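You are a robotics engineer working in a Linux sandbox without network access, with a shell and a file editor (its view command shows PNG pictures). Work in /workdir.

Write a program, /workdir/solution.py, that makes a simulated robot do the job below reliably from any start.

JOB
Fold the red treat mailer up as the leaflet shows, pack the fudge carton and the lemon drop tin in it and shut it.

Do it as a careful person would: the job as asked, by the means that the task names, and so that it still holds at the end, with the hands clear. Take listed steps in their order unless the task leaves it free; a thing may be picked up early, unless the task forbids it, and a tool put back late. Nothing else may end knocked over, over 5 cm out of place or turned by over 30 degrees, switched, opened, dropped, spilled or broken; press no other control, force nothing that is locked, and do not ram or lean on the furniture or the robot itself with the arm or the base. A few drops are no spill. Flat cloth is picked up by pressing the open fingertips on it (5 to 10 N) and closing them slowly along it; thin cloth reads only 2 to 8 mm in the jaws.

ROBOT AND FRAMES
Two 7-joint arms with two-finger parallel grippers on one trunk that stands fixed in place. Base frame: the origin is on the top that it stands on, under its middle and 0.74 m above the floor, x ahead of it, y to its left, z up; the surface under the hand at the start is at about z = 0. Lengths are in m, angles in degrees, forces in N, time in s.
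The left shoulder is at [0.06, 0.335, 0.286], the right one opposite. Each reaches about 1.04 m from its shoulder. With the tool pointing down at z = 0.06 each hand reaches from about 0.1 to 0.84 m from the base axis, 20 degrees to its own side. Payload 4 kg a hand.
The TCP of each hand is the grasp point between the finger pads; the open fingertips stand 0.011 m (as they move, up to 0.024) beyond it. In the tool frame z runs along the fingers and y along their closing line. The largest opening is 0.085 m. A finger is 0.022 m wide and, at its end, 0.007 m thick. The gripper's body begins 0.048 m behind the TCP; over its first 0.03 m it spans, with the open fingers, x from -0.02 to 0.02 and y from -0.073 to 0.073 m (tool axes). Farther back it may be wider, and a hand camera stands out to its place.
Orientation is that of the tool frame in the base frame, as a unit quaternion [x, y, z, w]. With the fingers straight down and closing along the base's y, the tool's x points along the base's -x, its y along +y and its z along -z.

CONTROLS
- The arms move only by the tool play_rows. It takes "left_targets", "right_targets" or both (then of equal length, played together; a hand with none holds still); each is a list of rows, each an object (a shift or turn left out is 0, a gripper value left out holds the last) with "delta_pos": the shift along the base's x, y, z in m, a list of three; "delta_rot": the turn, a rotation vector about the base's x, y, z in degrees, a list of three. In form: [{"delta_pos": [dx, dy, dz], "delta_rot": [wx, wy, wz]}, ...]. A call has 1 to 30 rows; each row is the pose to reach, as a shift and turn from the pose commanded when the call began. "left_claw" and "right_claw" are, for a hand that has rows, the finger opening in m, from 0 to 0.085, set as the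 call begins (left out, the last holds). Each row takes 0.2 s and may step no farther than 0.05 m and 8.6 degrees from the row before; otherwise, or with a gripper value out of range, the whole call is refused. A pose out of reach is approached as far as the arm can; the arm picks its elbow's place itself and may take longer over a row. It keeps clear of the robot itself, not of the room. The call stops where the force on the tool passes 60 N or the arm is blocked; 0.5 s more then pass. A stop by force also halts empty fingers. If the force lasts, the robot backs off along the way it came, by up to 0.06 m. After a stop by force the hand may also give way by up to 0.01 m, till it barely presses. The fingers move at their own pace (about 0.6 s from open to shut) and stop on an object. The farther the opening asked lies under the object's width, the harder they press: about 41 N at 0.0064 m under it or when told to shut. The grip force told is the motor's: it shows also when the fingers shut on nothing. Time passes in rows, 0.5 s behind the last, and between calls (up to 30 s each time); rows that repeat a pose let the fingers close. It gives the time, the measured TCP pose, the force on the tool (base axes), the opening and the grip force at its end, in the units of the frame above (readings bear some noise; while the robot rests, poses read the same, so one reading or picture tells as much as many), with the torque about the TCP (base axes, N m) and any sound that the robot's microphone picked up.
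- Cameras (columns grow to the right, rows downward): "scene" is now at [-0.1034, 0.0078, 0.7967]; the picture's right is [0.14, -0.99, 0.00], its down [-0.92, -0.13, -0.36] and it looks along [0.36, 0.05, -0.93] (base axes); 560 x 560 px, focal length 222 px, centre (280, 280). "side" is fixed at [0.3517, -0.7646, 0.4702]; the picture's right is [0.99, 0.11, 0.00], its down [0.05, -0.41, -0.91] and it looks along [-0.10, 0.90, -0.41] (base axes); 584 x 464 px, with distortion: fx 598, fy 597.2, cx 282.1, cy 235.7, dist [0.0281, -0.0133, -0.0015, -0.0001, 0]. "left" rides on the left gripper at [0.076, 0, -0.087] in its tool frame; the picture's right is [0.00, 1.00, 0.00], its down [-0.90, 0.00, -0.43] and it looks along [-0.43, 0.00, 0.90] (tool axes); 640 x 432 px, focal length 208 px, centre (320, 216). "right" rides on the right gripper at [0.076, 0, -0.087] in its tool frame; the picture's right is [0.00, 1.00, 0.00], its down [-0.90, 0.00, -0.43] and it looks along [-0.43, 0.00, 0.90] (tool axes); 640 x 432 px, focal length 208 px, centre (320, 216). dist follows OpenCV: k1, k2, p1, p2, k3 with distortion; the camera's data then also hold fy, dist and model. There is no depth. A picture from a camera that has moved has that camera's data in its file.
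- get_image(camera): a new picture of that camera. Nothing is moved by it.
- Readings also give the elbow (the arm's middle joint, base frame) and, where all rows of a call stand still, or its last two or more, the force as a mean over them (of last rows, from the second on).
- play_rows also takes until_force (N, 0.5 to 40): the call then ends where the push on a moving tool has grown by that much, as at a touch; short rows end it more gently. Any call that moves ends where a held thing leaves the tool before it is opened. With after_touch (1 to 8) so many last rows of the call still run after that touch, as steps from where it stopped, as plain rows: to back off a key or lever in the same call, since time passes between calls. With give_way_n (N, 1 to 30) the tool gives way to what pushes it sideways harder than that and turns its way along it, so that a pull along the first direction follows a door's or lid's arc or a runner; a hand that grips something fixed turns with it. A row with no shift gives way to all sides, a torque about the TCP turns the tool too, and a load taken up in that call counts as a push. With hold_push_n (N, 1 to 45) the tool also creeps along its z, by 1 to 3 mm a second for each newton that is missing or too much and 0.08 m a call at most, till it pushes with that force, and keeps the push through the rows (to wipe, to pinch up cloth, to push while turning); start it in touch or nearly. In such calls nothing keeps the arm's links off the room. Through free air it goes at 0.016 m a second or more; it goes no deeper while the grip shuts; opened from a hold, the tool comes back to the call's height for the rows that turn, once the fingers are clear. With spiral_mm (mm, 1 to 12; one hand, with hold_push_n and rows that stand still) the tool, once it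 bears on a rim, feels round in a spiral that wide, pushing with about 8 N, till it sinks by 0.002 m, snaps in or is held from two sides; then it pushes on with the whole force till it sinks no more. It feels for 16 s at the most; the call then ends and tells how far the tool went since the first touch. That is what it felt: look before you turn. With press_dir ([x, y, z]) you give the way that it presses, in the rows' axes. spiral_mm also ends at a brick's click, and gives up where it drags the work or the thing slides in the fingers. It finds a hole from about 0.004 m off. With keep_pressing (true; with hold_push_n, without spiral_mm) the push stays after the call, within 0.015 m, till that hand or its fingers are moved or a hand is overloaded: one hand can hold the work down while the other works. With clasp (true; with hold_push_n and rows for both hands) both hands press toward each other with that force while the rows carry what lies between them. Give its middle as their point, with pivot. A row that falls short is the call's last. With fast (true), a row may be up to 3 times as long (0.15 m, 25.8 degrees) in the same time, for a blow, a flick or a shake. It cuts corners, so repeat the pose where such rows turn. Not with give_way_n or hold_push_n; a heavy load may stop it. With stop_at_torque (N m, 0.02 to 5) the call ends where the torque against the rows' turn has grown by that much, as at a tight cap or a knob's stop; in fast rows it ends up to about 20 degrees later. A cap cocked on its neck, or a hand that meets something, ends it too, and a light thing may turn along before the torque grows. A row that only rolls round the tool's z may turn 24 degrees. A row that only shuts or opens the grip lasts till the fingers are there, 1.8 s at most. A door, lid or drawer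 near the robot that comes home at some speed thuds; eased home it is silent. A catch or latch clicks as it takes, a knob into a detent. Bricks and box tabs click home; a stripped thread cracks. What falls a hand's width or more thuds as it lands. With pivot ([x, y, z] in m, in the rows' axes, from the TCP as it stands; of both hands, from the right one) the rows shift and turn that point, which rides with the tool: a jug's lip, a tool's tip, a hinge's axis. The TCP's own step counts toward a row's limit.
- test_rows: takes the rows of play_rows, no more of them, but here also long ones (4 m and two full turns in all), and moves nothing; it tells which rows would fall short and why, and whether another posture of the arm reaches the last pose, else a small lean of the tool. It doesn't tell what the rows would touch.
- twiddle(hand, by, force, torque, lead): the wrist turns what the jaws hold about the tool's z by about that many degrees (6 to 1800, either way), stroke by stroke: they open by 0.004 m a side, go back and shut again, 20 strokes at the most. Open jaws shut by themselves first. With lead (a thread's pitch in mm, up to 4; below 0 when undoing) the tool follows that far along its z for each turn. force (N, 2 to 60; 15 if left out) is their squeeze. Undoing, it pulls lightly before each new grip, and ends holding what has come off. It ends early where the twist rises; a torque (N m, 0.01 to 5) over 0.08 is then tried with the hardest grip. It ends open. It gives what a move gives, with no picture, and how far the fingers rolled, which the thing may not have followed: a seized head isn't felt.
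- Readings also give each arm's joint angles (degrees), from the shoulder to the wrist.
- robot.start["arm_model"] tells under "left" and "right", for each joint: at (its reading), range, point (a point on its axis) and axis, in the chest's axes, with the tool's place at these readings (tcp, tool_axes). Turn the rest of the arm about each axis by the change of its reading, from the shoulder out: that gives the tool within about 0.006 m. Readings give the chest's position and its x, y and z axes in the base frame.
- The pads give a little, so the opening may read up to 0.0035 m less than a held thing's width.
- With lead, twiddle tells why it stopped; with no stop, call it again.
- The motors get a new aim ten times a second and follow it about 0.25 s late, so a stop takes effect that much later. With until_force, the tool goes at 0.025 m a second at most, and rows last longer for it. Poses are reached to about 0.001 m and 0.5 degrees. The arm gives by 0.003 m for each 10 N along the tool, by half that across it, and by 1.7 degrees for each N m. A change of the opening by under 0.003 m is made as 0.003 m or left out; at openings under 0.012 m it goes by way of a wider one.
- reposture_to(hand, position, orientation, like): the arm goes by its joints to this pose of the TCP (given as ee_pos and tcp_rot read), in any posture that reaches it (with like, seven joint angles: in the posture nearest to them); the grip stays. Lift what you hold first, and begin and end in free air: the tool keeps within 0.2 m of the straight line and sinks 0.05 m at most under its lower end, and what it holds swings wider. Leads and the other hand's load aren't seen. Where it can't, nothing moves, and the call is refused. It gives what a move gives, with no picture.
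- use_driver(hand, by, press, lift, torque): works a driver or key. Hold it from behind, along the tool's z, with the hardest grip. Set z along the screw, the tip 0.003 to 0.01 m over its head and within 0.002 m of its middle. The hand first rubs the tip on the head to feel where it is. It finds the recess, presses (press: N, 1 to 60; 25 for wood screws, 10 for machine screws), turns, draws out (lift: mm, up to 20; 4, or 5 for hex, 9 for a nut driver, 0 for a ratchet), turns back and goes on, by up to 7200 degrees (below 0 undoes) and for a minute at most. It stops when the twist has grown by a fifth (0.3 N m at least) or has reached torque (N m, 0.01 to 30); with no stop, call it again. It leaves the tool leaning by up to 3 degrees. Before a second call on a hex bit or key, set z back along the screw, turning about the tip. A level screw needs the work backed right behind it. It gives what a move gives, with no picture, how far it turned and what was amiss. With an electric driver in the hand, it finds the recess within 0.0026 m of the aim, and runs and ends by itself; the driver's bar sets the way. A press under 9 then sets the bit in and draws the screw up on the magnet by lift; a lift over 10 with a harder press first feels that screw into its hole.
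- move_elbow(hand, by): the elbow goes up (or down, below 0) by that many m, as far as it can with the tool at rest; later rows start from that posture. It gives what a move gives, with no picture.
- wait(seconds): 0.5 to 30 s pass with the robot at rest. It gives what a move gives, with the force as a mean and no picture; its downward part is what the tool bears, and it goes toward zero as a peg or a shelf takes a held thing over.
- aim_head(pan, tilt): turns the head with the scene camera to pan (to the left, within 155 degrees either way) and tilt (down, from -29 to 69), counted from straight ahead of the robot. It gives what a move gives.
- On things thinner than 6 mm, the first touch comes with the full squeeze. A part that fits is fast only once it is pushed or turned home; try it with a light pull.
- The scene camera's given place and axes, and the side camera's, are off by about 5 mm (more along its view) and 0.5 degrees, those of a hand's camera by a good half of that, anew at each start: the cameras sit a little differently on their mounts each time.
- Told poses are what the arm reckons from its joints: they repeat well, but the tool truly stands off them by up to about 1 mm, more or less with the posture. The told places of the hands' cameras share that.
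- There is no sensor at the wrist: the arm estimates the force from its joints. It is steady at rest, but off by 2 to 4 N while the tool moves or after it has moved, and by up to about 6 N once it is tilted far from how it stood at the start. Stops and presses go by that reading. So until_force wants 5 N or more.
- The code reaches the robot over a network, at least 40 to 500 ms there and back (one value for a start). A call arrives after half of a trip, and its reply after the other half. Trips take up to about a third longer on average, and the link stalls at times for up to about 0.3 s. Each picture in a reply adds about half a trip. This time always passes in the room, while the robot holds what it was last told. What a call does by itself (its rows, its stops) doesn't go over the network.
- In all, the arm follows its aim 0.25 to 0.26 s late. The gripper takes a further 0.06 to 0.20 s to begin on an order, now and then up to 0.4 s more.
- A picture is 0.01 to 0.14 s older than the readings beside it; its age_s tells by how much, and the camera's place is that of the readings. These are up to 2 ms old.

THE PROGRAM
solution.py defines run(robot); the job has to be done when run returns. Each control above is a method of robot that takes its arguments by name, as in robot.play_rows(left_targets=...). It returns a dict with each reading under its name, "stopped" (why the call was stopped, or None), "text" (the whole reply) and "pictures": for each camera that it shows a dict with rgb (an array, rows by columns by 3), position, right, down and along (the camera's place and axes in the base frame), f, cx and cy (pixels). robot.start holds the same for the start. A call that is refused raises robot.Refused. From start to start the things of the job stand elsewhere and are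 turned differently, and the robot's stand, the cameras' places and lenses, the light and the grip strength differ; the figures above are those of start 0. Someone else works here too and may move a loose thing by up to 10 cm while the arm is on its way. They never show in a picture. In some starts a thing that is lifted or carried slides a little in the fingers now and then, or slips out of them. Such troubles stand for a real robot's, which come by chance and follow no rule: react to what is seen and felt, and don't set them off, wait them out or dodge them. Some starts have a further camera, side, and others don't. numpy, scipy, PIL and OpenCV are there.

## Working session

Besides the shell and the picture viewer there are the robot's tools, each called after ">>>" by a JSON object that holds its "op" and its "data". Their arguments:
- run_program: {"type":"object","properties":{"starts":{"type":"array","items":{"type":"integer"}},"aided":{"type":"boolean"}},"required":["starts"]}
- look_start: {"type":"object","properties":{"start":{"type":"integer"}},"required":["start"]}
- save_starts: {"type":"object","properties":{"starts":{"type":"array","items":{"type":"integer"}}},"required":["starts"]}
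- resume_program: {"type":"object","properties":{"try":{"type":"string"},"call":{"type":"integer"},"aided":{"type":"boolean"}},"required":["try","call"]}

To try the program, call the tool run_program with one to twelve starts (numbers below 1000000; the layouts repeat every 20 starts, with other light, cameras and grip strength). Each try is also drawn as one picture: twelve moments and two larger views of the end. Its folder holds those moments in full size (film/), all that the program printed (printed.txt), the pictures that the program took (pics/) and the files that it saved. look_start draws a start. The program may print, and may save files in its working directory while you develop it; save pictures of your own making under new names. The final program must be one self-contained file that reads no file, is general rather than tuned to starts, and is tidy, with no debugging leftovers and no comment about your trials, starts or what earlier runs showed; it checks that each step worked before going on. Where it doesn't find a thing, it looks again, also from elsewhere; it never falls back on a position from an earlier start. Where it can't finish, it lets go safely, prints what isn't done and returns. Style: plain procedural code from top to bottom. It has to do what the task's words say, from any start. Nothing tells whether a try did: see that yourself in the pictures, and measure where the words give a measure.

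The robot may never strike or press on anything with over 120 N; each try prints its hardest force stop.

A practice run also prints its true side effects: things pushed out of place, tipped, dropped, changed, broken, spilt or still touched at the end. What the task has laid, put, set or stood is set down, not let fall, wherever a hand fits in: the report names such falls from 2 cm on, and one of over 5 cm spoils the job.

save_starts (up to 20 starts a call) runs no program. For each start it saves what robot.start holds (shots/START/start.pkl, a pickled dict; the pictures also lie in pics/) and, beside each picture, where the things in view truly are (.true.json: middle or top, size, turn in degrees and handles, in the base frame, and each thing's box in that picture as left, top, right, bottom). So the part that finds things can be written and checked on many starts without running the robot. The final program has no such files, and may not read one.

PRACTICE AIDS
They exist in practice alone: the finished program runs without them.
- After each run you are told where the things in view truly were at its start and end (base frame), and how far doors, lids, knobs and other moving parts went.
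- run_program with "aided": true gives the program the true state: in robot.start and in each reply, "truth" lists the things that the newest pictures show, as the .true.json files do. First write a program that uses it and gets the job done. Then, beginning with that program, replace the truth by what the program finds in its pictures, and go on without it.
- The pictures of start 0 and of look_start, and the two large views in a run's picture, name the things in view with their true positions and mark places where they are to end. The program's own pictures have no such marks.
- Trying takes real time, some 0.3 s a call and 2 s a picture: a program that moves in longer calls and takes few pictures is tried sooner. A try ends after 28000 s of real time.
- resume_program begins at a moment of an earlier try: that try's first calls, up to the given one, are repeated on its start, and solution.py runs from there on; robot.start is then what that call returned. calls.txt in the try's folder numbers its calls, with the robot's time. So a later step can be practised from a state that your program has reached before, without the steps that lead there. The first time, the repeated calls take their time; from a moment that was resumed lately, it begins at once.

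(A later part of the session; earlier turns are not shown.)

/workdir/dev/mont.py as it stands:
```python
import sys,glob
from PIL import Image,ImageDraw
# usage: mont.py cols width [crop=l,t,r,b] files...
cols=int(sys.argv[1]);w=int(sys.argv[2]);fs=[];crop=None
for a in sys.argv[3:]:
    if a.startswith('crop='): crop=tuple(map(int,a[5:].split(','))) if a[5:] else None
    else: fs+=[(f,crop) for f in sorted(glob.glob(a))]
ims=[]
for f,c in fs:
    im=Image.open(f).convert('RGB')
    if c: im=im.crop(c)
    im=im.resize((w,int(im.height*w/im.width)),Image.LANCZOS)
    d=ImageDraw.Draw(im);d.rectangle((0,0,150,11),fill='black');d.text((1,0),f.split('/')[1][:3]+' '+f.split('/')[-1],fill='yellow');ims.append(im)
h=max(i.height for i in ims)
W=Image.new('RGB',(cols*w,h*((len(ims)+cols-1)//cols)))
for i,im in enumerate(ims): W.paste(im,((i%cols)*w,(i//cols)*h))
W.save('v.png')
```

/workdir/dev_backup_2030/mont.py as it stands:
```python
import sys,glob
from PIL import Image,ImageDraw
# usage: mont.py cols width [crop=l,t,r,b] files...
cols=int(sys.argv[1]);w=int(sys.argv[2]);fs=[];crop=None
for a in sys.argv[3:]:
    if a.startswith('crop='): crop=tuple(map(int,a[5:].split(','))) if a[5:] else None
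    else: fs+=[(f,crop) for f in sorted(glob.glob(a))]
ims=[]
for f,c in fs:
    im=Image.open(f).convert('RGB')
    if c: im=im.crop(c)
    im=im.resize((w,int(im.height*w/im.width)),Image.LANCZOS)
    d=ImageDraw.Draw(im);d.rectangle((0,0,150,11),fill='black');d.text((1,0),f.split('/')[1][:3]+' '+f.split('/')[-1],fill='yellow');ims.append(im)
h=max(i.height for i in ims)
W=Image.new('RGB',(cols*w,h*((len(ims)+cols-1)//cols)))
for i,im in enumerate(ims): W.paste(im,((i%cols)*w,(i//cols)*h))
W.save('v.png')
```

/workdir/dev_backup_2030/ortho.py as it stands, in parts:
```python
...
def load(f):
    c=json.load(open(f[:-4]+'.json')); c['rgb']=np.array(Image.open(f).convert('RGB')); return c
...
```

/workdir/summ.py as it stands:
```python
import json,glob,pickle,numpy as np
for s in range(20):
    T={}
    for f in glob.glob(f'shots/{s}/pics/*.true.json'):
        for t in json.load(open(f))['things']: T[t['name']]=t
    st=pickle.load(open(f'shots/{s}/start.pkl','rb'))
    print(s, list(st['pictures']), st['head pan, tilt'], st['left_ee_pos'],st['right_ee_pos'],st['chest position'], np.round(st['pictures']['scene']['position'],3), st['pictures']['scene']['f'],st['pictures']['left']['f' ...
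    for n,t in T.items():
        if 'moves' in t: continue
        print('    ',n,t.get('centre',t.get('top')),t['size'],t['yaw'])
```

```bash
cd /workdir; cat dev/mock.py; cat shots/13/pics/000_scene.true.json | head -c 3000; ls runs; ls runs/060_start13 runs/060_start13/pics
```

```text
"""Local stand-in: floating grippers + hinged card. Same call API as the robot (no arms, no pictures)."""
import numpy as np, mujoco, cv2
from scipy.spatial.transform import Rotation as Ro
from PIL import Image
HT=1.55
def mir(P): return [(-x,y) for x,y in P]
def rect(x0,x1,y0,y1): return [(x0,y0),(x1,y0),(x1,y1),(x0,y1)]
EAR=[(90,54),(133,54),(137,58),(137,91),(114,105.5),(90,107)]
WING=[(82,112),(92,113.5),(103,119),(116,132),(131,154),(131,185),(82,202)]
PAN={'floor':(None,rect(-93.3,93.3,-51.4,51.4),None,None,0),
 'fw':('floor',rect(-90,90,-109.4,-51.4),(0,-51.4),(-1,0),180),
 'bw':('floor',rect(-90,90,51.4,109.4),(0,51.4),(1,0),180),
 'lid':('bw',rect(-82,82,109.4,209.1),(0,109.4),(1,0),164),
 'tf':('lid',[(-77,209.1),(77,209.1),(77,245),(71,256),(60,261),(-60,261),(-71,256),(-77,245)],(0,209.1),(1,0),154)}
for n,s in (('r',1),('l',-1)):
    f=(lambda P:P) if s>0 else mir
    PAN[n+'be']=('bw',f(EAR),(90*s,0),(0,-s),53)
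    PAN[n+'fe']=('fw',f([(x,-y) for x,y in EAR]),(90*s,0),(0,-s),53)
    PAN[n+'lw']=('lid',f(WING),(82*s,0),(0,-s),90)
    PAN[n+'ow']=('floor',f(rect(93.3,151.3,-53,53)),(93.3*s,0),(0,-s),103)
    PAN[n+'wt']=(n+'ow',f(rect(151.3,158,-49,49)),(151.3*s,0),(0,-s),98)
    PAN[n+'iw']=(n+'wt',f([(158,-48.5),(213.8,-45.5),(213.8,45.5),(158,48.5)]),(158*s,0),(0,-s),97)
def v(*a): return ' '.join('%g'%(x/1000) for x in a)
def xml(box,items,mu):
    A='';
    def body(n):
        nonlocal A
        par,P,h,ax,L=PAN[n]
        A+=f'<mesh name="{n}" vertex="{" ".join(v(x,y,z) for x,y in P for z in (-HT,HT))}"/>'
        s=f'<body name="{n}"'+(f' pos="{v(box[0],box[1],HT)}" euler="0 0 {box[2]}"><freejoint name="box"/>' if par is None else f'><joint name="{n}" pos="{v(*h,0)}" axis="{ax[0]} {ax[1]} 0" range="-10 178" stiffness="{.22*L/180}" damping="{.012*L/180}" frictionloss="{.22*L/180*.14}" armature="2e-5"/>')
        (x0,y0),(x1,y1)=np.min(P,0),np.max(P,0)
        shape=f'type="box" pos="{v((x0+x1)/2,(y0+y1)/2,0)}" size="{v((x1-x0)/2,(y1-y0)/2,HT)}"' if len(P)==4 and 'iw' not in n else f'type="mesh" mesh="{n}"'
        s+=f'<geom name="{n}" {shape} density="150" friction="{mu}" rgba=".8 .15 .12 1"/>'
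        if n[1:]=='iw': s+=f'<geom name="{n}tab" type="box" pos="{v(215.3*(1 if n[0]=="r" else -1),0,0)}" size="{v(1.5,10,HT*.8)}" mass="1e-5" rgba="1 1 1 1" contype="0" conaffinity="6"/>'
        if n=='floor': s+=f'<geom name="floorin" type="box" size="{v(85.2,12,HT)}" mass="1e-5" contype="0" conaffinity="0" rgba=".8 .15 .12 1"/>'
        return s+''.join(body(c) for c in PAN if PAN[c][0]==n)+'</body>'
    B=body('floor');ACT='';EQ='';EX=''
    for n in 'rl': EX+=f'<exclude body1="{n}ow" body2="{n}iw"/><exclude body1="floor" body2="{n}iw"/><pair geom1="floorin" geom2="{n}iwtab" friction="{mu} {mu}" solref=".004 1"/>'
    for h,bit in (('left',2),('right',4)):
        c=f'contype="{bit}" conaffinity="{7-bit}" rgba=".2 .2 .2 1" mass="0.01"'
        def bx(n,x0,x1,y0,y1,h0,h1,e=''): return f'<geom name="{h}_{n}" type="box" pos="{v((x0+x1)/2,(y0+y1)/2,-(h0+h1)/2)}" size="{v(abs(x1-x0)/2,abs(y1-y0)/2,abs(h1-h0)/2)}" {c} {e}/>'
        def hull(n,P,x):
            nonlocal A
            A+=f'<mesh name="{h}_{n}" vertex="{" ".join(v(xx,y,-hh) for y,hh in P for xx in (-x,x))}"/>'
            return f'<geom name="{h}_{n}" type="mesh" mesh="{h}_{n}" {c} friction="0.6"/>'
        B+=f'<body name="{h}_t" mocap="true"><site name="{h}_t"/></body><body name="{h}" gravcomp="1"><joint type="free" name="{h}" damping="0"/><inertial pos="0 0 0" mass="0.5" diaginertia=".004 .004 .004"/><site name="{h}"/>'
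        B+=hull('palm',[(-19,49),(19,49),(39,80),(37,100),(-37,100),(-39,80)],12)+f'<geom name="{h}_cyl" type="cylinder" pos="0 0 -.2" size=".038 .1" {c}/>'
        B+=bx('back',-56,-30,-16,16,85,121)+bx('cam',63,98,-15,15,84,113)+bx('stalk',37,70,-8,8,102,122)+bx('vis',37,76,-46,46,135,166)+f'<geom name="{h}_wrist" type="sphere" pos="0 0 -.309" size=".065" {c}/>'
        for k,s in (('a',1),('b',-1)):
            m=lambda P:[(s*y,hh) for y,hh in P]
            LIM='solimplimit=".95 .99 .001" solreflimit=".005 1"'
            B+=f'<body name="{h}{k}d" gravcomp="1"><joint name="{h}{k}3" pos="{v(0,s*30.6,-83.5)}" axis="{s} 0 0" armature="5e-3" damping=".3"/>'+hull('drv'+k,m([(30,78),(60,82),(60,93),(30,89)]),7)
            B+=f'<body name="{h}{k}c" gravcomp="1"><joint name="{h}{k}4" pos="{v(0,s*62.1,-87.2)}" axis="{s} 0 0" range="-90 0" armature="1e-3" {LIM}/>'+hull('coup'+k,m([(63,37),(73,37),(68,92),(56,92),(54,80)]),17)+'</body></body>'
            B+=f'<body gravcomp="1"><joint name="{h}{k}1" pos="{v(0,s*13.2,-77.5)}" axis="{s} 0 0" armature="1e-3" range="-17 50" stiffness=".025" springref="150" damping=".002"/>'+hull('link'+k,m([(46,29),(55,36),(17,82),(9,74)]),19)
            B+=f'<body name="{h}{k}f" gravcomp="1"><joint name="{h}{k}2" pos="{v(0,s*50.2,-33.5)}" axis="{s} 0 0" armature="1e-3" range="-55 50"/>'+bx('pad'+k,-11,11,s*42.7,s*49.7,-11,26.5,'friction="1.0" priority="1" solref="0.004 1" solimp=".95 .99 .001"')+hull('bk'+k,m([(49.7,-4.5),(54.5,-4.5),(55.5,30),(49.7,30)]),10)+hull('fol'+k,m([(47,27),(55,27),(72,34),(72,44),(47,40)]),13)+'</body></body>'
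            EQ+=f'<connect body1="{h}{k}f" body2="{h}{k}c" anchor="{v(0,s*68.2,-40)}" solref=".005 1" solimp=".95 .99 .001"/>'
        EQ+=f'<joint joint1="{h}b3" joint2="{h}a3" polycoef="0 1 0 0 0" solref=".004 1" solimp=".99 .999 .001"/>'
        EX+=''.join(f'<exclude body1="{h}{k}f" body2="{h}{k}c"/>' for k in 'ab')
        B+='</body>'
        for i,kp in enumerate((5000,5000,3300,34,34,34)):
            ACT+=f'<position site="{h}" refsite="{h}_t" gear="{" ".join("1" if j==i else "0" for j in range(6))}" kp="{kp}"/>'
        ACT+=f'<position joint="{h}a3" kp="60" forcerange="-4 4"/>'
    (cx,cy,ca),(tx,ty)=items
    B+=f'<body name="carton" pos="{v(cx,cy,9)}" euler="0 0 {ca}"><freejoint/><geom name="carton" type="box" size="{v(47.5,21,9)}" mass=".06" friction="{mu}" rgba=".1 .1 .6 1"/></body><body name="tin" pos="{v(tx,ty,8.5)}"><freejoint/><geom name="tin" type="cylinder" size="{v(25.5,8.5)}" mass=".035" friction="{mu}" rgba=".9 .8 .1 1"/></body>'
    for n in 'rl': EQ+=f'<connect name="{n}tab" body1="{n}iw" body2="floor" anchor="0 0 0" active="false" solref=".01 1"/>'
    return f'<mujoco><option timestep="0.002" integrator="implicitfast" cone="elliptic" impratio="10" noslip_iterations="4"><flag multiccd="enable"/></option><default><geom solref=".006 1" solimp=".95 .99 .001"/></default><asset>{A}</asset><worldbody><geom name="table" type="plane" size="2 2 1" friction="{mu}"/><geom name="LEAFLET" type="box" size=".002 .5 .16" pos=".621 0 .13" euler="0 35 0" contype="1" conaffinity="6" rgba="1 1 1 1"/><geom name="POST" type="box" size=".05 .025 .045" pos=".025 0 .045" contype="1" conaffinity="6" rgba="1 1 1 1"/>{B}</worldbody><contact>{EX}<pair geom1="left_pada" geom2="left_padb" solref=".004 1"/><pair geom1="right_pada" geom2="right_padb" solref=".004 1"/></contact><equality>{EQ}</equality><actuator>{ACT}</actuator></mujoco>'
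import pickle
ST=pickle.load(open('shots/0/start.pkl','rb'));AM=ST['arm_model']
def fk(h,q):
    M=AM[h];R=np.eye(3);t=np.array(ST['chest position']);P=[];A=[]
    for a,z,p,ax in zip(q,M['at'],np.array(M['point']),np.array(M['axis'])):
        w=R@p+t;P.append(w);A.append(R@ax);R=R@cv2.Rodrigues(ax*np.radians(a-z))[0];t=w-R@p
    return R@M['tcp']+t,R@np.array(M['tool_axes']).T,np.array(P),np.array(A)
def ik(h,q,p,Rg,n=3):
    for _ in range(n):
        t,R,P,A=fk(h,q);e=np.r_[p-t,cv2.Rodrigues(Rg.as_matrix()@R.T)[0].ravel()];J=np.r_[np.cross(A,t-P).T,A.T]
        q=q+np.degrees(J.T@np.linalg.solve(J@J.T+1e-5*np.eye(6),e))
    return q
class Refused(Exception): pass
class Robot:
    Refused=Refused
    def __init__(s,box=(285,-105,0),items=((200,-360,0),(400,-360)),mu=0.45,keep=0.58,iso=1.0,curl=True):
        s.m=m=mujoco.MjModel.from_xml_string(xml(box,items,mu)); s.d=d=mujoco.MjData(m)
        if not curl:
            for h in ('left','right'):
                for k in 'ab': m.joint(h+k+'4').range[0]=-.002
        s.J=[n for n in PAN if n!='floor']; s.qa=np.array([m.joint(n).qposadr[0] for n in s.J]); s.mx=np.zeros(len(s.J)); s.keep=keep; s.iso=iso
        s.cmd={};s.w={};s.wc={};s.log=[];s.touch={};s.frames=[]
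        s.q={h:np.array(ST[h+'_joint angles']) for h in AM}
        for h in ('left','right'):
            s.cmd[h]=(np.array(ST[h+'_ee_pos']),Ro.from_quat([0,1,0,0])); a=m.joint(h).qposadr[0]; d.qpos[a:a+7]=[*ST[h+'_ee_pos'],0,0,1,0]; s.w[h]=s.wc[h]=.085
            a=m.joint(h).dofadr[0]; m.dof_damping[a:a+6]=[90,90,90,.7,.7,.7]
        s.aim=dict(s.cmd); s.tick(10); s.start=s.read()
    def save(s): return dict(arm=dict(s.q),q=s.d.qpos.copy(),t=s.d.time,sp=s.m.qpos_spring.copy(),mx=s.mx.copy(),cmd=dict(s.cmd),w=dict(s.w),eq=s.d.eq_active.copy(),ed=s.m.eq_data.copy())
    def load(s,z):
        s.q=dict(z['arm']);s.d.qpos[:]=z['q'];s.d.time=z['t'];s.m.qpos_spring[:]=z['sp'];s.mx=z['mx'].copy();s.cmd=dict(z['cmd']);s.aim=dict(s.cmd);s.w=dict(z['w']);s.wc=dict(s.w);s.d.eq_active[:]=z['eq'];s.m.eq_data[:]=z['ed'];s.tick(1);s.start=s.read()
    def ang(s): return dict(zip(s.J,np.degrees(s.d.qpos[s.qa])))
    def tick(s,n=1):
        m,d=s.m,s.d
        for _ in range(n):
            for i,h in enumerate(('left','right')):
                d.mocap_pos[i]=s.aim[h][0]; d.mocap_quat[i]=np.roll(s.aim[h][1].as_quat(),1)
                s.wc[h]+=np.clip(s.w[h]-s.wc[h],-.003,.003)
                d.ctrl[7*i+6]=np.arcsin(37/57.5)-np.arcsin((s.wc[h]*500-5.7-(2 if s.wc[h]<.001 else 0))/57.5)
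            mujoco.mj_step(m,d,10)
            q=np.degrees(d.qpos[s.qa]);q0=np.degrees(m.qpos_spring[s.qa]); s.mx=np.maximum(s.mx,q)
            e=q-q0; lim=16.5+(1-s.keep)*np.where(e>0,np.maximum(q,s.mx*s.iso),s.mx*s.iso)
            q0+=np.sign(e)*(np.maximum(abs(e)-lim,0)+np.maximum(np.minimum(abs(e),lim)-.82*lim,0)*.02/2.5); m.qpos_spring[s.qa]=np.radians(q0)
            for k,sg in (('r',1),('l',-1)):
                E=m.equality(k+'tab').id
                if not d.eq_active[E] and q[s.J.index(k+'iw')]>50:
                    b=d.body(k+'iw');f=d.body('floor');p=f.xmat.reshape(3,3).T@(b.xpos+b.xmat.reshape(3,3)@[sg*.2138,0,0]-f.xpos)
                    if abs(p[0]-sg*.0866)<.0015 and p[2]<.0036 and s.latch: m.eq_data[E][:6]=[sg*.2138,0,0,sg*.0866,0,.0031]; d.eq_active[E]=1; s.sound='a click'
            for h in s.cmd:
                for k in 'ab':
                    c=-np.degrees(d.joint(h+k+'4').qpos[0])
                    if c>3: s.touch[(h+'_'+k,'CURL')]=max(s.touch.get((h+'_'+k,'CURL'),0),c)
            for i in range(d.ncon):
                a,b=m.geom(d.contact[i].geom1).name,m.geom(d.contact[i].geom2).name
                if '_' in a+b:
                    f=np.zeros(6);mujoco.mj_contactForce(m,d,i,f);k=tuple(sorted((a,b),key=lambda n:'_' not in n))
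                    if f[0]>.05 and a[:4]!=b[:4]: s.touch[k]=max(s.touch.get(k,0),f[0])
    sound=None; latch=True; elb={'left':(999,-999,999),'right':(999,-999,999)}
    def pose(s,h): b=s.d.body(h); return b.xpos.copy(),Ro.from_quat(np.roll(b.xquat,-1))
    def force(s,h):
        i=7*(h=='right'); return -s.aim[h][1].apply(s.d.actuator_force[i:i+3])
    def read(s,stopped=None):
        r=dict(stopped=stopped,time_s=s.d.time,text='sound: '+s.sound if s.sound else '',pictures={},truth=s.truth()); s.sound=None
        for h in s.cmd:
            p,R=s.pose(h); a=s.d.joint(h+'a3').qpos[0]
            r.update({h+'_ee_pos':list(p),h+'_tcp_rot':list(R.as_quat()),h+'_force':list(s.force(h)),h+'_gripper_width':max(0,(57.5*np.sin(np.arcsin(37/57.5)-a)+5.7)/500),h+'_grasp_force':abs(s.d.actuator_force[7*(h=='right')+6])*10,h+'_elbow':list(fk(h,s.q[h])[2][3]),h+'_joint angles':list(s.q[h])})
        r.update({k:ST[k] for k in ('arm_model','chest axes','chest position')})
        return r
    def truth(s):
        T=[]
        for n,b in (('red treat mailer','floor'),('fudge carton','carton'),('lemon drop tin','tin')):
            b=s.d.body(b);M=b.xmat.reshape(3,3);T.append(dict(name=n,centre=list(np.round(b.xpos,4)),yaw=round(np.degrees(np.arctan2(M[1,0],M[0,0])),1),tilt=round(np.degrees(np.arccos(min(1,M[2,2]))))))
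        return T+[dict(name=n,now=a) for n,a in s.ang().items()]
    def get_image(s,camera): return dict(stopped=None,text='',pictures={},truth=s.truth())
    def reposture_to(s,hand,position,orientation,like):
        q0=s.q[hand];q1=s.q[hand]=ik(hand,np.array(like),np.array(position),Ro.from_quat(orientation));n=int(25+abs(q1-q0).max()*2.5);p0=s.aim[hand][0];dev=0
        for t in np.linspace(0,1,n):
            p,R=fk(hand,q0+(q1-q0)*t)[:2];s.aim[hand]=(p,Ro.from_matrix(R));s.tick();dev=max(dev,np.linalg.norm(p-p0-(position-p0)*t))
        s.touch[(hand+'_swing','mm')]=1000*dev;s.cmd[hand]=s.aim[hand]=(np.array(position),Ro.from_quat(orientation));s.tick(15);return s.read()
    def aim_head(s,**k): return s.read()
    def wait(s,seconds): s.tick(int(seconds*50)+20); return s.read()
    def play_rows(s,left_targets=None,right_targets=None,left_claw=None,right_claw=None,until_force=None,hold_push_n=None,press_dir=None,fast=False):
        T={h:t for h,t in (('left',left_targets),('right',right_targets)) if t}
        for h,w in (('left',left_claw),('right',right_claw)):
            if w is not None: assert h in T and 0<=w<=.085; s.w[h]=w
        P={h:[s.cmd[h]]+[(s.cmd[h][0]+r['delta_pos'],Ro.from_rotvec(r['delta_rot'],degrees=True)*s.cmd[h][1]) for r in T[h]] for h in T}
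        n=len(next(iter(T.values()))); assert 1<=n<=30 and all(len(t)==n for t in T.values())
        for h in T:
            for a,b in zip(P[h],P[h][1:]):
                assert np.linalg.norm(a[0]-b[0])<=.05 and np.degrees((b[1]*a[1].inv()).magnitude())<=8.6,'row too long'
                w=1000*b[0]+b[1].apply([0,0,-310]);dd=np.linalg.norm(w-(60,335 if h=='left' else -335,286))
                if dd<260: k=(h+'_wrist','HOLE');s.touch[k]=max(s.touch.get(k,0),261-dd)
                if abs(w[1])>355: k=(h+'_wrist','WIDE');s.touch[k]=max(s.touch.get(k,0),abs(w[1])-354)
            P[h]+=[P[h][-1]]*3
        off=np.zeros(3);F0={h:s.force(h) for h in T};stop=None
        for i in range(n+3):
            k=10 if not until_force else max(10,int(max(np.linalg.norm(P[h][i+1][0]-P[h][i][0]) for h in T)/.0005))
            for j in range(k):
                for h in T:
                    (p0,R0),(p1,R1)=P[h][i:i+2];t=(j+1)/k
                    if hold_push_n: off+=np.array(press_dir)*np.clip((hold_push_n+s.force(h)@press_dir)*.002,-.016,.016)*.02
                    s.aim[h]=(p0+(p1-p0)*t+off,Ro.from_rotvec((R1*R0.inv()).as_rotvec()*t)*R0)
                s.tick()
                for h in T:
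                    if np.linalg.norm(s.force(h))>60: stop='force'
                    if until_force and np.linalg.norm(s.force(h)-F0[h])>until_force: stop='touch'
                if stop: break
            for h in T:
                s.q[h]=q=ik(h,s.q[h],*s.aim[h]);e=abs(fk(h,q)[2][3][1])*1000;lo,hi=np.array(AM[h]['range']).T;o=np.maximum(lo+3-q,q-hi+3)
                e=fk(h,q)[2][3][1]*(1000 if h=='left' else -1000);s.elb[h]=(min(s.elb[h][0],e),max(s.elb[h][1],e),min(s.elb[h][2],q[5]))
                pass
                if o.max()>0: k=(h+'_q%d'%(o.argmax()+1),'LIMIT');s.touch[k]=max(s.touch.get(k,0),o.max()+1)
            if stop: break
            if s.film and i%s.film==s.film-1: s.snap()
        for h in s.cmd: s.cmd[h]=s.aim[h]=(s.pose(h)[0],s.aim[h][1]) if stop else s.aim[h]
        s.tick(10); return s.read(stop)
    film=0; view=(-90,15)
    def snap(s,label=''):
        m,d=s.m,s.d;f=d.body('floor');M=f.xmat.reshape(3,3);yaw=np.arctan2(M[1,0],M[0,0]);az,el=np.radians(s.view[:2]);az+=yaw
        e=np.array([np.cos(az)*np.cos(el),np.sin(az)*np.cos(el),np.sin(el)]);r=np.array([-np.sin(az),np.cos(az),0]);u=np.cross(e,r);sc=s.view[2] if len(s.view)>2 else 1.0
        c=np.array([*f.xpos[:2],.085/sc])+(M@np.array(s.view[3])/1000 if len(s.view)>3 else 0);im=np.full((260,380,3),235,np.uint8);L=[]
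        for g in range(3,m.ngeom):
            t=m.geom_type[g];z=m.geom_size[g]
            if t==7: i=m.geom_dataid[g];V=m.mesh_vert[m.mesh_vertadr[i]:m.mesh_vertadr[i]+m.mesh_vertnum[i]]
            elif t==6: V=np.array([(a,b,k) for a in(-1,1) for b in(-1,1) for k in(-1,1)])*z
            elif t==5: V=np.array([(z[0]*np.cos(a),z[0]*np.sin(a),k*z[1]) for a in np.arange(12)*np.pi/6 for k in(-1,1)])
            else: continue
            V=V@d.geom_xmat[g].reshape(3,3).T+d.geom_xpos[g]-c;n=m.geom(g).name
            L.append(((V@e).mean()-(n=='floor'),cv2.convexHull((16*np.c_[190+V@r*1000*sc,130-V@u*1000*sc]).astype(np.int32)),(90,140,220) if n.startswith('left_') else (90,200,120) if n.startswith('right_') else tuple(int(255*x) for x in m.geom_rgba[g][:3])))
        for _,H,col in sorted(L,key=lambda a:a[0]):
            o=im.copy();cv2.fillConvexPoly(o,H,col,16,4);im=cv2.addWeighted(o,.55,im,.45,0);cv2.polylines(im,[H],True,(0,0,0),1,16,4)
        cv2.putText(im,'%.1f %s'%(d.time,label),(3,12),0,.42,(0,0,0));s.frames.append(im)
    def sheet(s,n=12,cols=4,last=0):
        F=[s.frames[i] for i in np.unique(np.linspace(0,len(s.frames)-1,n).astype(int))];F+=[F[0]*0]*(-len(F)%cols)
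        Image.fromarray(np.vstack([np.hstack(F[i:i+cols]) for i in range(0,len(F),cols)])).save('v.png')
{"time_s": 0.0, "things": [{"name": "red treat mailer", "centre": [0.36, -0.087, 0.002], "size": [0.186, 0.103, 0.003], "yaw": -29.0, "tilt": 0, "foot_top_z": [0.0, 0.003], "box": [220, 260, 262, 314]}, {"name": "fudge carton", "centre": [0.44, -0.376, 0.009], "size": [0.095, 0.042, 0.018], "yaw": -93.0, "tilt": 0, "foot_top_z": [0.0, 0.018], "box": [298, 228, 328, 247]}, {"name": "red treat mailer inside", "top": [0.362, -0.084, 0.003], "size": [0.142, 0.076], "yaw": -29.0}, {"name": "lemon drop tin", "centre": [0.256, -0.338, 0.009], "size": [0.051, 0.051, 0.017], "yaw": -63.0, "tilt": 0, "foot_top_z": [0.0, 0.017], "box": [320, 275, 337, 292]}, {"name": "red treat mailer back wall", "centre": [0.399, -0.017, 0.002], "moves": "turns", "axis": [0.87, -0.49, 0.0], "pivot": [0.385, -0.042, 0.002], "now": -0.0, "shut_open": [90.0, 0.0], "box": [201, 259, 231, 310]}, {"name": "red treat mailer front wall", "centre": [0.321, -0.157, 0.002], "moves": "turns", "axis": [-0.87, 0.49, 0.0], "pivot": [0.335, -0.132, 0.002], "now": 0.0, "shut_open": [90.0, 0.0], "box": [254, 263, 279, 316]}, {"name": "red treat mailer left back ear", "centre": [0.3, 0.037, 0.002], "handles": [[0.284, 0.042, 0.002]], "moves": "turns", "axis": [0.49, 0.87, 0.0], "pivot": [0.321, 0.028, 0.002], "now": 0.0, "shut_open": [90.0, 0.0], "box": [201, 308, 219, 325]}, {"name": "red treat mailer left outer wall", "centre": [0.253, -0.027, 0.002], "moves": "turns", "axis": [0.49, 0.87, 0.0], "pivot": [0.278, -0.041, 0.002], "now": -0.0, "shut_open": [90.0, 0.0], "box": [215, 311, 254, 333]}, {"name": "red treat mailer right back ear", "centre": [0.497, -0.073, 0.002], "handles": [[0.509, -0.085, 0.002]], "moves":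 "turns", "axis": [-0.49, -0.87, 0.0], "pivot": [0.478, -0.06, 0.002], "now": 0.0, "shut_open": [90.0, 0.0], "box": [215, 248, 233, 260]}, {"name": "red treat mailer lid", "centre": [0.438, 0.052, 0.002], "moves": "turns", "axis": [0.87, -0.49, 0.0], "pivot": [0.413, 0.008, 0.002], "now": -0.0, "shut_open": [90.0, 0.0], "box": [170, 258, 213, 306]}, {"name": "red treat mailer right outer wall", "centre": [0.467, -0.147, 0.002], "moves": "turns", "axis": [-0.49, -0.87, 0.0], "pivot": [0.441, -0.133, 0.002], "now": -0.0, "shut_open": [90.0, 0.0], "box": [231, 245, 265, 262]}, {"name": "red treat mailer left wall top", "centre": [0.225, -0.011, 0.002], "moves": "turns", "axis": [0.49, 0.87, 0.0], "pivot": [0.228, -0.013, 0.002], "now": -0.0, "shut_open": [90.0, 0.0], "box": [216, 329, 250, 335]}, {"name": "red treat mailer left front ear", "centre": [0.223, -0.101, 0.002], "handles": [[0.21, -0.089, 0.002]], "moves": "turns", "axis": [0.49, 0.87, 0.0], "pivot": [0.242, -0.114, 0.002], "now": -0.0, "shut_open": [90.0, 0.0], "box": [253, 313, 272, 330]}, {"name": "red treat mailer left lid wing", "centre": [0.348, 0.103, 0.002], "handles": [[0.336, 0.121, 0.002]], "moves": "turns", "axis": [0.49, 0.87, 0.0], "pivot": [0.366, 0.091, 0.002], "now": 0.0, "shut_open": [90.0, 0.0], "box"002_start0
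003_start0
004_start10
005_start10
006_start10
007_start10
008_start10
009_start10
010_start10
011_start0
012_start13
013_start13
014_start13
015_start13
016_start13
017_start13
018_start13
019_start13
020_start13
021_start13
022_start13
023_start13
024_start13
025_start13
026_start13
027_start13
028_start13
029_start13
030_start13
031_start13
032_start13
033_start13
034_start0
035_start13
036_start13
037_start13
038_start13
039_start13
040_start13
041_start13
042_start13
043_start13
044_start13
045_start13
046_start13
047_start13
048_start13
049_start13
050_start13
051_start13
052_start13
053_start13
054_start13
055_start13
056_start13
057_start13
058_start13
059_start13
060_start13
runs/060_start13:
calls.txt
film
film.png
pics
printed.txt
solution.py

runs/060_start13/pics:
317_side.json
317_side.png
318_scene.json
318_scene.png
320_side.json
320_side.png
321_scene.json
321_scene.png
324_side.json
324_side.png
325_scene.json
325_scene.png
327_side.json
327_side.png
328_scene.json
328_scene.png
330_side.json
330_side.png
331_scene.json
331_scene.png
334_side.json
334_side.png
335_scene.json
335_scene.png
341_side.json
341_side.png
342_scene.json
342_scene.png
344_side.json
344_side.png
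345_scene.json
345_scene.png
347_side.json
347_side.png
348_scene.json
348_scene.png
```

View /workdir/v.png

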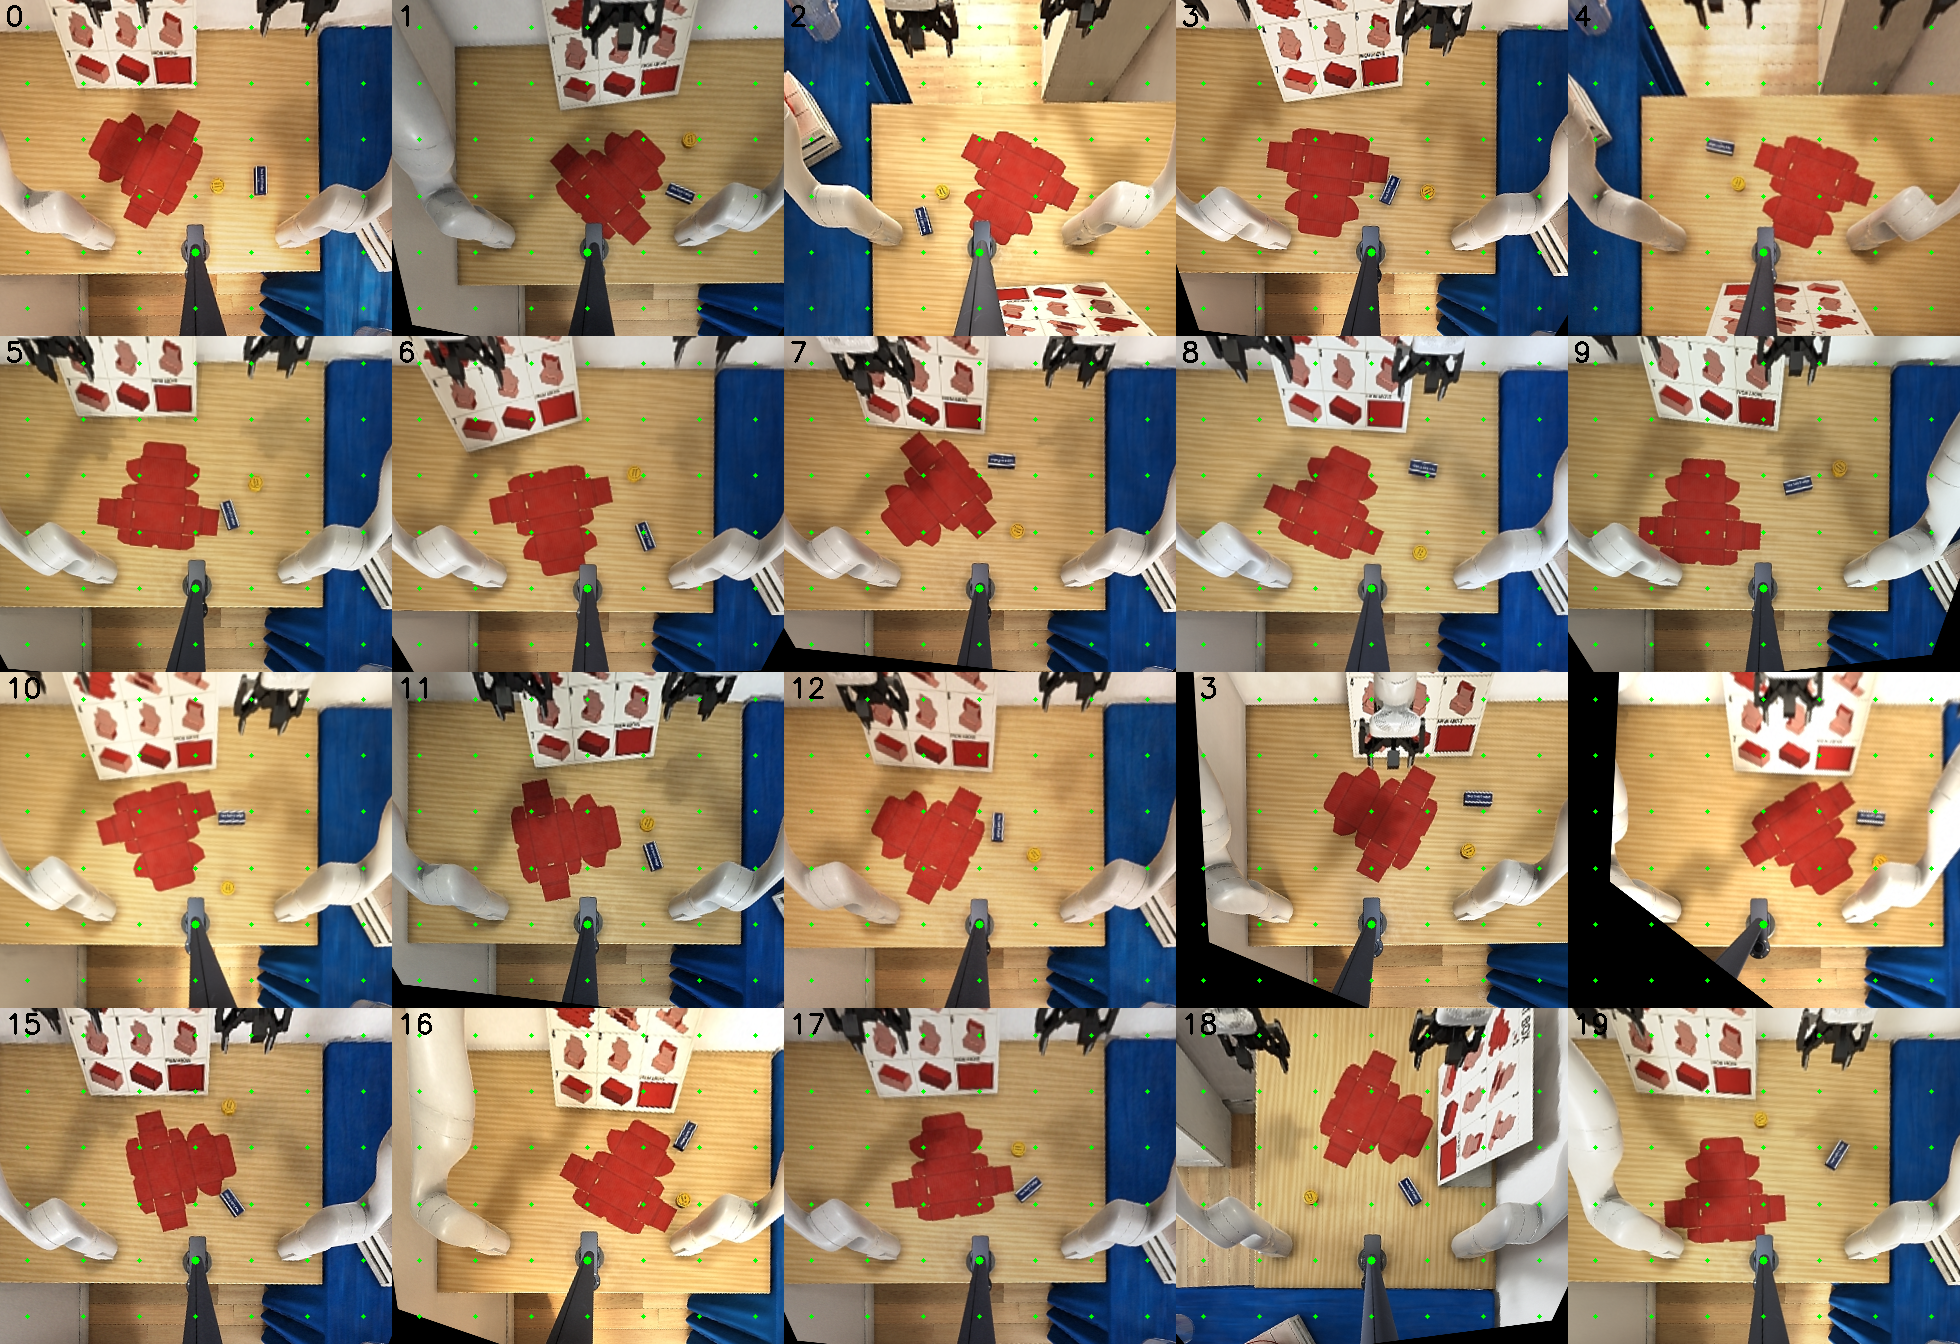

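```bash
cd /workdir; python3 dev/mont.py 3 560 shots/0/pics/000_right.png shots/14/pics/000_right.png shots/11/pics/000_right.png shots/4/pics/000_left.png shots/7/pics/000_right.png shots/16/pics/000_left.png; cat shots/0/pics/000_right.json; python3 - <<'E'
import pickle
s=pickle.load(open('shots/0/start.pkl','rb'));print(s.keys());print({k:v for k,v in s['pictures']['left'].items() if k!='rgb'})
E
ls runs/0[45]*/pics/*.png | sed 's/.*_//' | sort | uniq -c; nproc; python3 -c "import cv2,scipy,numpy;print(cv2.__version__,scipy.__version__,numpy.__version__)"
```

```text
{"position": [0.3421, -0.192, 0.4227], "right": [-0.0008, 1.0, 0.0024], "down": [0.9019, -0.0003, 0.4321], "along": [0.4321, 0.0025, -0.9019], "f": 208.5, "cx": 320.0, "cy": 216.0, "age_s": 0.025}dict_keys(['stopped', 'text', 'time_s', 'left_ee_pos', 'left_tcp_rot', 'left_force', 'left_torque', 'left_gripper_width', 'left_grasp_force', 'left_joint angles', 'left_elbow', 'right_ee_pos', 'right_tcp_rot', 'right_force', 'right_torque', 'right_gripper_width', 'right_grasp_force', 'right_joint angles', 'right_elbow', 'chest position', 'chest axes', 'head pan, tilt', 'pictures', 'arm_model'])
{'position': array([0.3597, 0.1482, 0.4289]), 'right': array([-4.e-04,  1.e+00,  3.e-04]), 'down': array([9.023e-01, 2.000e-04, 4.309e-01]), 'along': array([ 4.309e-01,  5.000e-04, -9.023e-01]), 'f': 208.5, 'cx': 320.0, 'cy': 216.0, 'age_s': 0.048}
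     32 left.png
      2 right.png
     66 scene.png
    197 side.png
2
4.12.0 1.16.1 2.3.5
```

View /workdir/v.png

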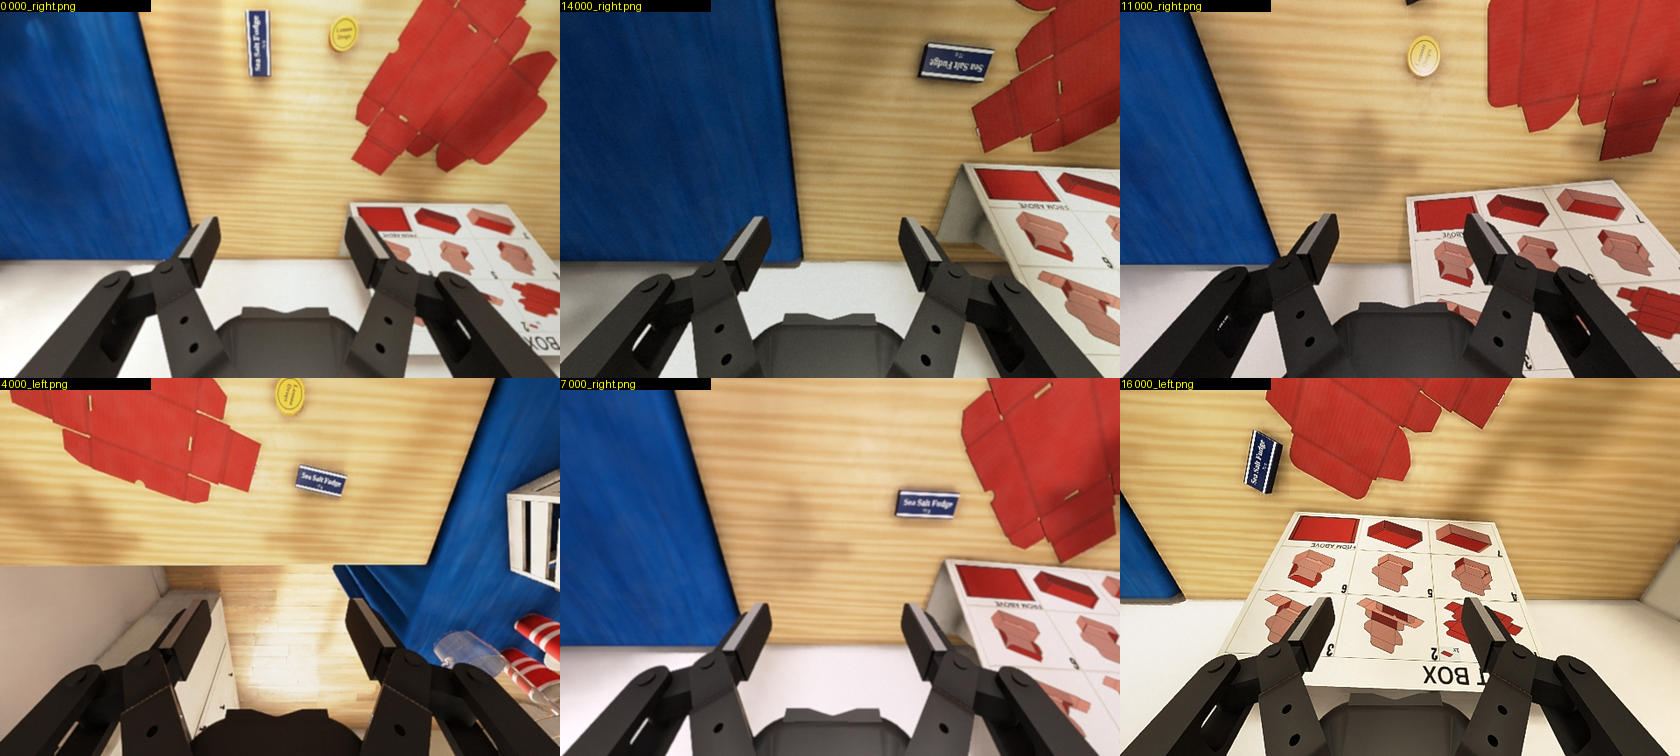

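```bash
cd /workdir; python3 summ.py | grep -A5 -E "^(1|2|4|13|14|16|18) " | cut -c1-230; python3 - <<'E'
import json,glob
for s in (18,7,13):
  for t in json.load(open(f'shots/{s}/pics/000_scene.true.json'))['things']:
    if 'mailer' not in t['name']: print(s,t)
E
python3 dev/mont.py 3 584 shots/18/pics/000_side.png shots/2/pics/000_side.png shots/4/pics/000_side.png shots/18/pics/000_scene.png shots/2/pics/000_scene.png shots/16/pics/000_scene.png
```

```text
1 ['scene', 'right', 'left', 'side'] [-10.6, 63.9] [0.3719, -0.0559, 0.34] [0.4623, -0.5937, 0.2551] [-0.0001, 0.0, 0.2858] [-0.098 -0.012  0.802] 279.4 208.5 208.5
     red treat mailer [0.201, -0.024, 0.002] [0.186, 0.103, 0.003] -136.0
     fudge carton [0.197, -0.305, 0.009] [0.095, 0.042, 0.018] -114.0
     red treat mailer inside [0.204, -0.027, 0.003] [0.142, 0.076] -136.0
     lemon drop tin [0.383, -0.338, 0.009] [0.051, 0.051, 0.017] -173.0
     mailer leaflet [0.623, -0.082, 0.133] [0.42, 0.193, 0.265] -84.0
2 ['scene', 'right', 'left', 'side'] [-2.7, 68.8] [0.4427, 0.1246, 0.2622] [0.5012, -0.2087, 0.2469] [0.0002, 0.0001, 0.2859] [-0.103 -0.003  0.797] 215.7 208.5 208.5
     red treat mailer [0.272, -0.136, 0.002] [0.186, 0.103, 0.003] 63.0
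     fudge carton [0.098, 0.208, 0.009] [0.095, 0.042, 0.018] 16.0
     red treat mailer inside [0.269, -0.134, 0.003] [0.142, 0.076] 63.0
     lemon drop tin [0.201, 0.141, 0.009] [0.051, 0.051, 0.017] -149.0
3 ['scene', 'right', 'left', 'side'] [-6.5, 61.9] [0.4998, 0.3228, 0.3004] [0.4424, -0.1281, 0.2838] [0.0001, -0.0001, 0.2858] [-0.094 -0.008  0.804] 274.6 208.5 208.5
--
4 ['scene', 'right', 'left', 'side'] [-10.2, 62.9] [0.4533, 0.0776, 0.3346] [0.4531, -0.3005, 0.3309] [0.0, 0.0, 0.286] [-0.096 -0.012  0.803] 237.7 208.5 208.5
     red treat mailer [0.285, -0.172, 0.002] [0.186, 0.103, 0.003] 70.0
     fudge carton [0.381, 0.161, 0.009] [0.095, 0.042, 0.018] 78.0
     red treat mailer inside [0.281, -0.171, 0.003] [0.142, 0.076] 70.0
     lemon drop tin [0.249, 0.097, 0.009] [0.051, 0.051, 0.017] -16.0
5 ['scene', 'right', 'left', 'side'] [-5.2, 56.9] [0.5066, 0.3112, 0.236] [0.5106, -0.1849, 0.2373] [-0.0, 0.0001, 0.2856] [-0.088 -0.007  0.81 ] 228.5 208.5 208.5
--
13 ['scene', 'right', 'left', 'side'] [-22.5, 60.1] [0.3726, -0.0557, 0.2519] [0.417, -0.5621, 0.2873] [0.0001, 0.0001, 0.2858] [-0.097 -0.026  0.806] 290.2 208.5 208.5
     red treat mailer [0.36, -0.087, 0.002] [0.186, 0.103, 0.003] -29.0
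     fudge carton [0.44, -0.376, 0.009] [0.095, 0.042, 0.018] -93.0
     red treat mailer inside [0.362, -0.084, 0.003] [0.142, 0.076] -29.0
     lemon drop tin [0.256, -0.338, 0.009] [0.051, 0.051, 0.017] -63.0
14 ['scene', 'right', 'left', 'side'] [-37.6, 52.4] [0.4523, -0.0811, 0.2789] [0.5035, -0.5591, 0.2509] [-0.0001, 0.0002, 0.2856] [-0.099 -0.047  0.816] 243.0 208.5 208.5
     red treat mailer [0.362, -0.13, 0.002] [0.186, 0.103, 0.003] 122.0
     fudge carton [0.378, -0.386, 0.009] [0.095, 0.042, 0.018] -95.0
     red treat mailer inside [0.359, -0.132, 0.003] [0.142, 0.076] 122.0
     lemon drop tin [0.223, -0.417, 0.009] [0.051, 0.051, 0.017] 44.0
     mailer leaflet [0.639, -0.118, 0.133] [0.42, 0.193, 0.265] -92.0
--
16 ['scene', 'right', 'left', 'side'] [-18.9, 62.1] [0.5378, -0.0796, 0.3108] [0.3842, -0.5618, 0.2391] [0.0002, -0.0001, 0.2857] [-0.098 -0.021  0.804] 249.9 208.5 208.5
     red treat mailer [0.238, -0.101, 0.002] [0.186, 0.103, 0.003] -118.0
     fudge carton [0.434, -0.335, 0.009] [0.095, 0.042, 0.018] 150.0
     red treat mailer inside [0.241, -0.103, 0.003] [0.142, 0.076] -118.0
     lemon drop tin [0.207, -0.329, 0.009] [0.051, 0.051, 0.017] 12.0
     mailer leaflet [0.627, -0.093, 0.133] [0.42, 0.193, 0.265] -93.0
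--
18 ['scene', 'right', 'left', 'side'] [7.4, 55.9] [0.4693, 0.2734, 0.2373] [0.4352, -0.1487, 0.2848] [0.0001, 0.0001, 0.2859] [-0.088  0.01   0.811] 247.1 208.5 208.5
     red treat mailer [0.546, 0.045, 0.002] [0.186, 0.103, 0.003] 155.0
     fudge carton [0.248, -0.135, 0.009] [0.095, 0.042, 0.018] -148.0
     red treat mailer inside [0.545, 0.042, 0.003] [0.142, 0.076] 155.0
     lemon drop tin [0.225, 0.217, 0.009] [0.051, 0.051, 0.017] 30.0
     mailer leaflet [0.48, -0.33, 0.133] [0.42, 0.193, 0.265] 180.0
18 {'name': 'fudge carton', 'centre': [0.248, -0.135, 0.009], 'size': [0.095, 0.042, 0.018], 'yaw': -148.0, 'tilt': 0, 'foot_top_z': [0.0, 0.018], 'box': [322, 323, 348, 353]}
18 {'name': 'lemon drop tin', 'centre': [0.225, 0.217, 0.009], 'size': [0.051, 0.051, 0.017], 'yaw': 30.0, 'tilt': 0, 'foot_top_z': [0.0, 0.017], 'box': [224, 323, 239, 338]}
7 {'name': 'fudge carton', 'centre': [0.456, -0.075, 0.009], 'size': [0.095, 0.042, 0.018], 'yaw': 88.0, 'tilt': 0, 'foot_top_z': [0.0, 0.018], 'box': [271, 288, 294, 300]}
7 {'name': 'lemon drop tin', 'centre': [0.208, -0.129, 0.009], 'size': [0.051, 0.051, 0.017], 'yaw': -114.0, 'tilt': 0, 'foot_top_z': [0.0, 0.017], 'box': [298, 342, 312, 357]}
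13 {'name': 'fudge carton', 'centre': [0.44, -0.376, 0.009], 'size': [0.095, 0.042, 0.018], 'yaw': -93.0, 'tilt': 0, 'foot_top_z': [0.0, 0.018], 'box': [298, 228, 328, 247]}
13 {'name': 'lemon drop tin', 'centre': [0.256, -0.338, 0.009], 'size': [0.051, 0.051, 0.017], 'yaw': -63.0, 'tilt': 0, 'foot_top_z': [0.0, 0.017], 'box': [320, 275, 337, 292]}
```

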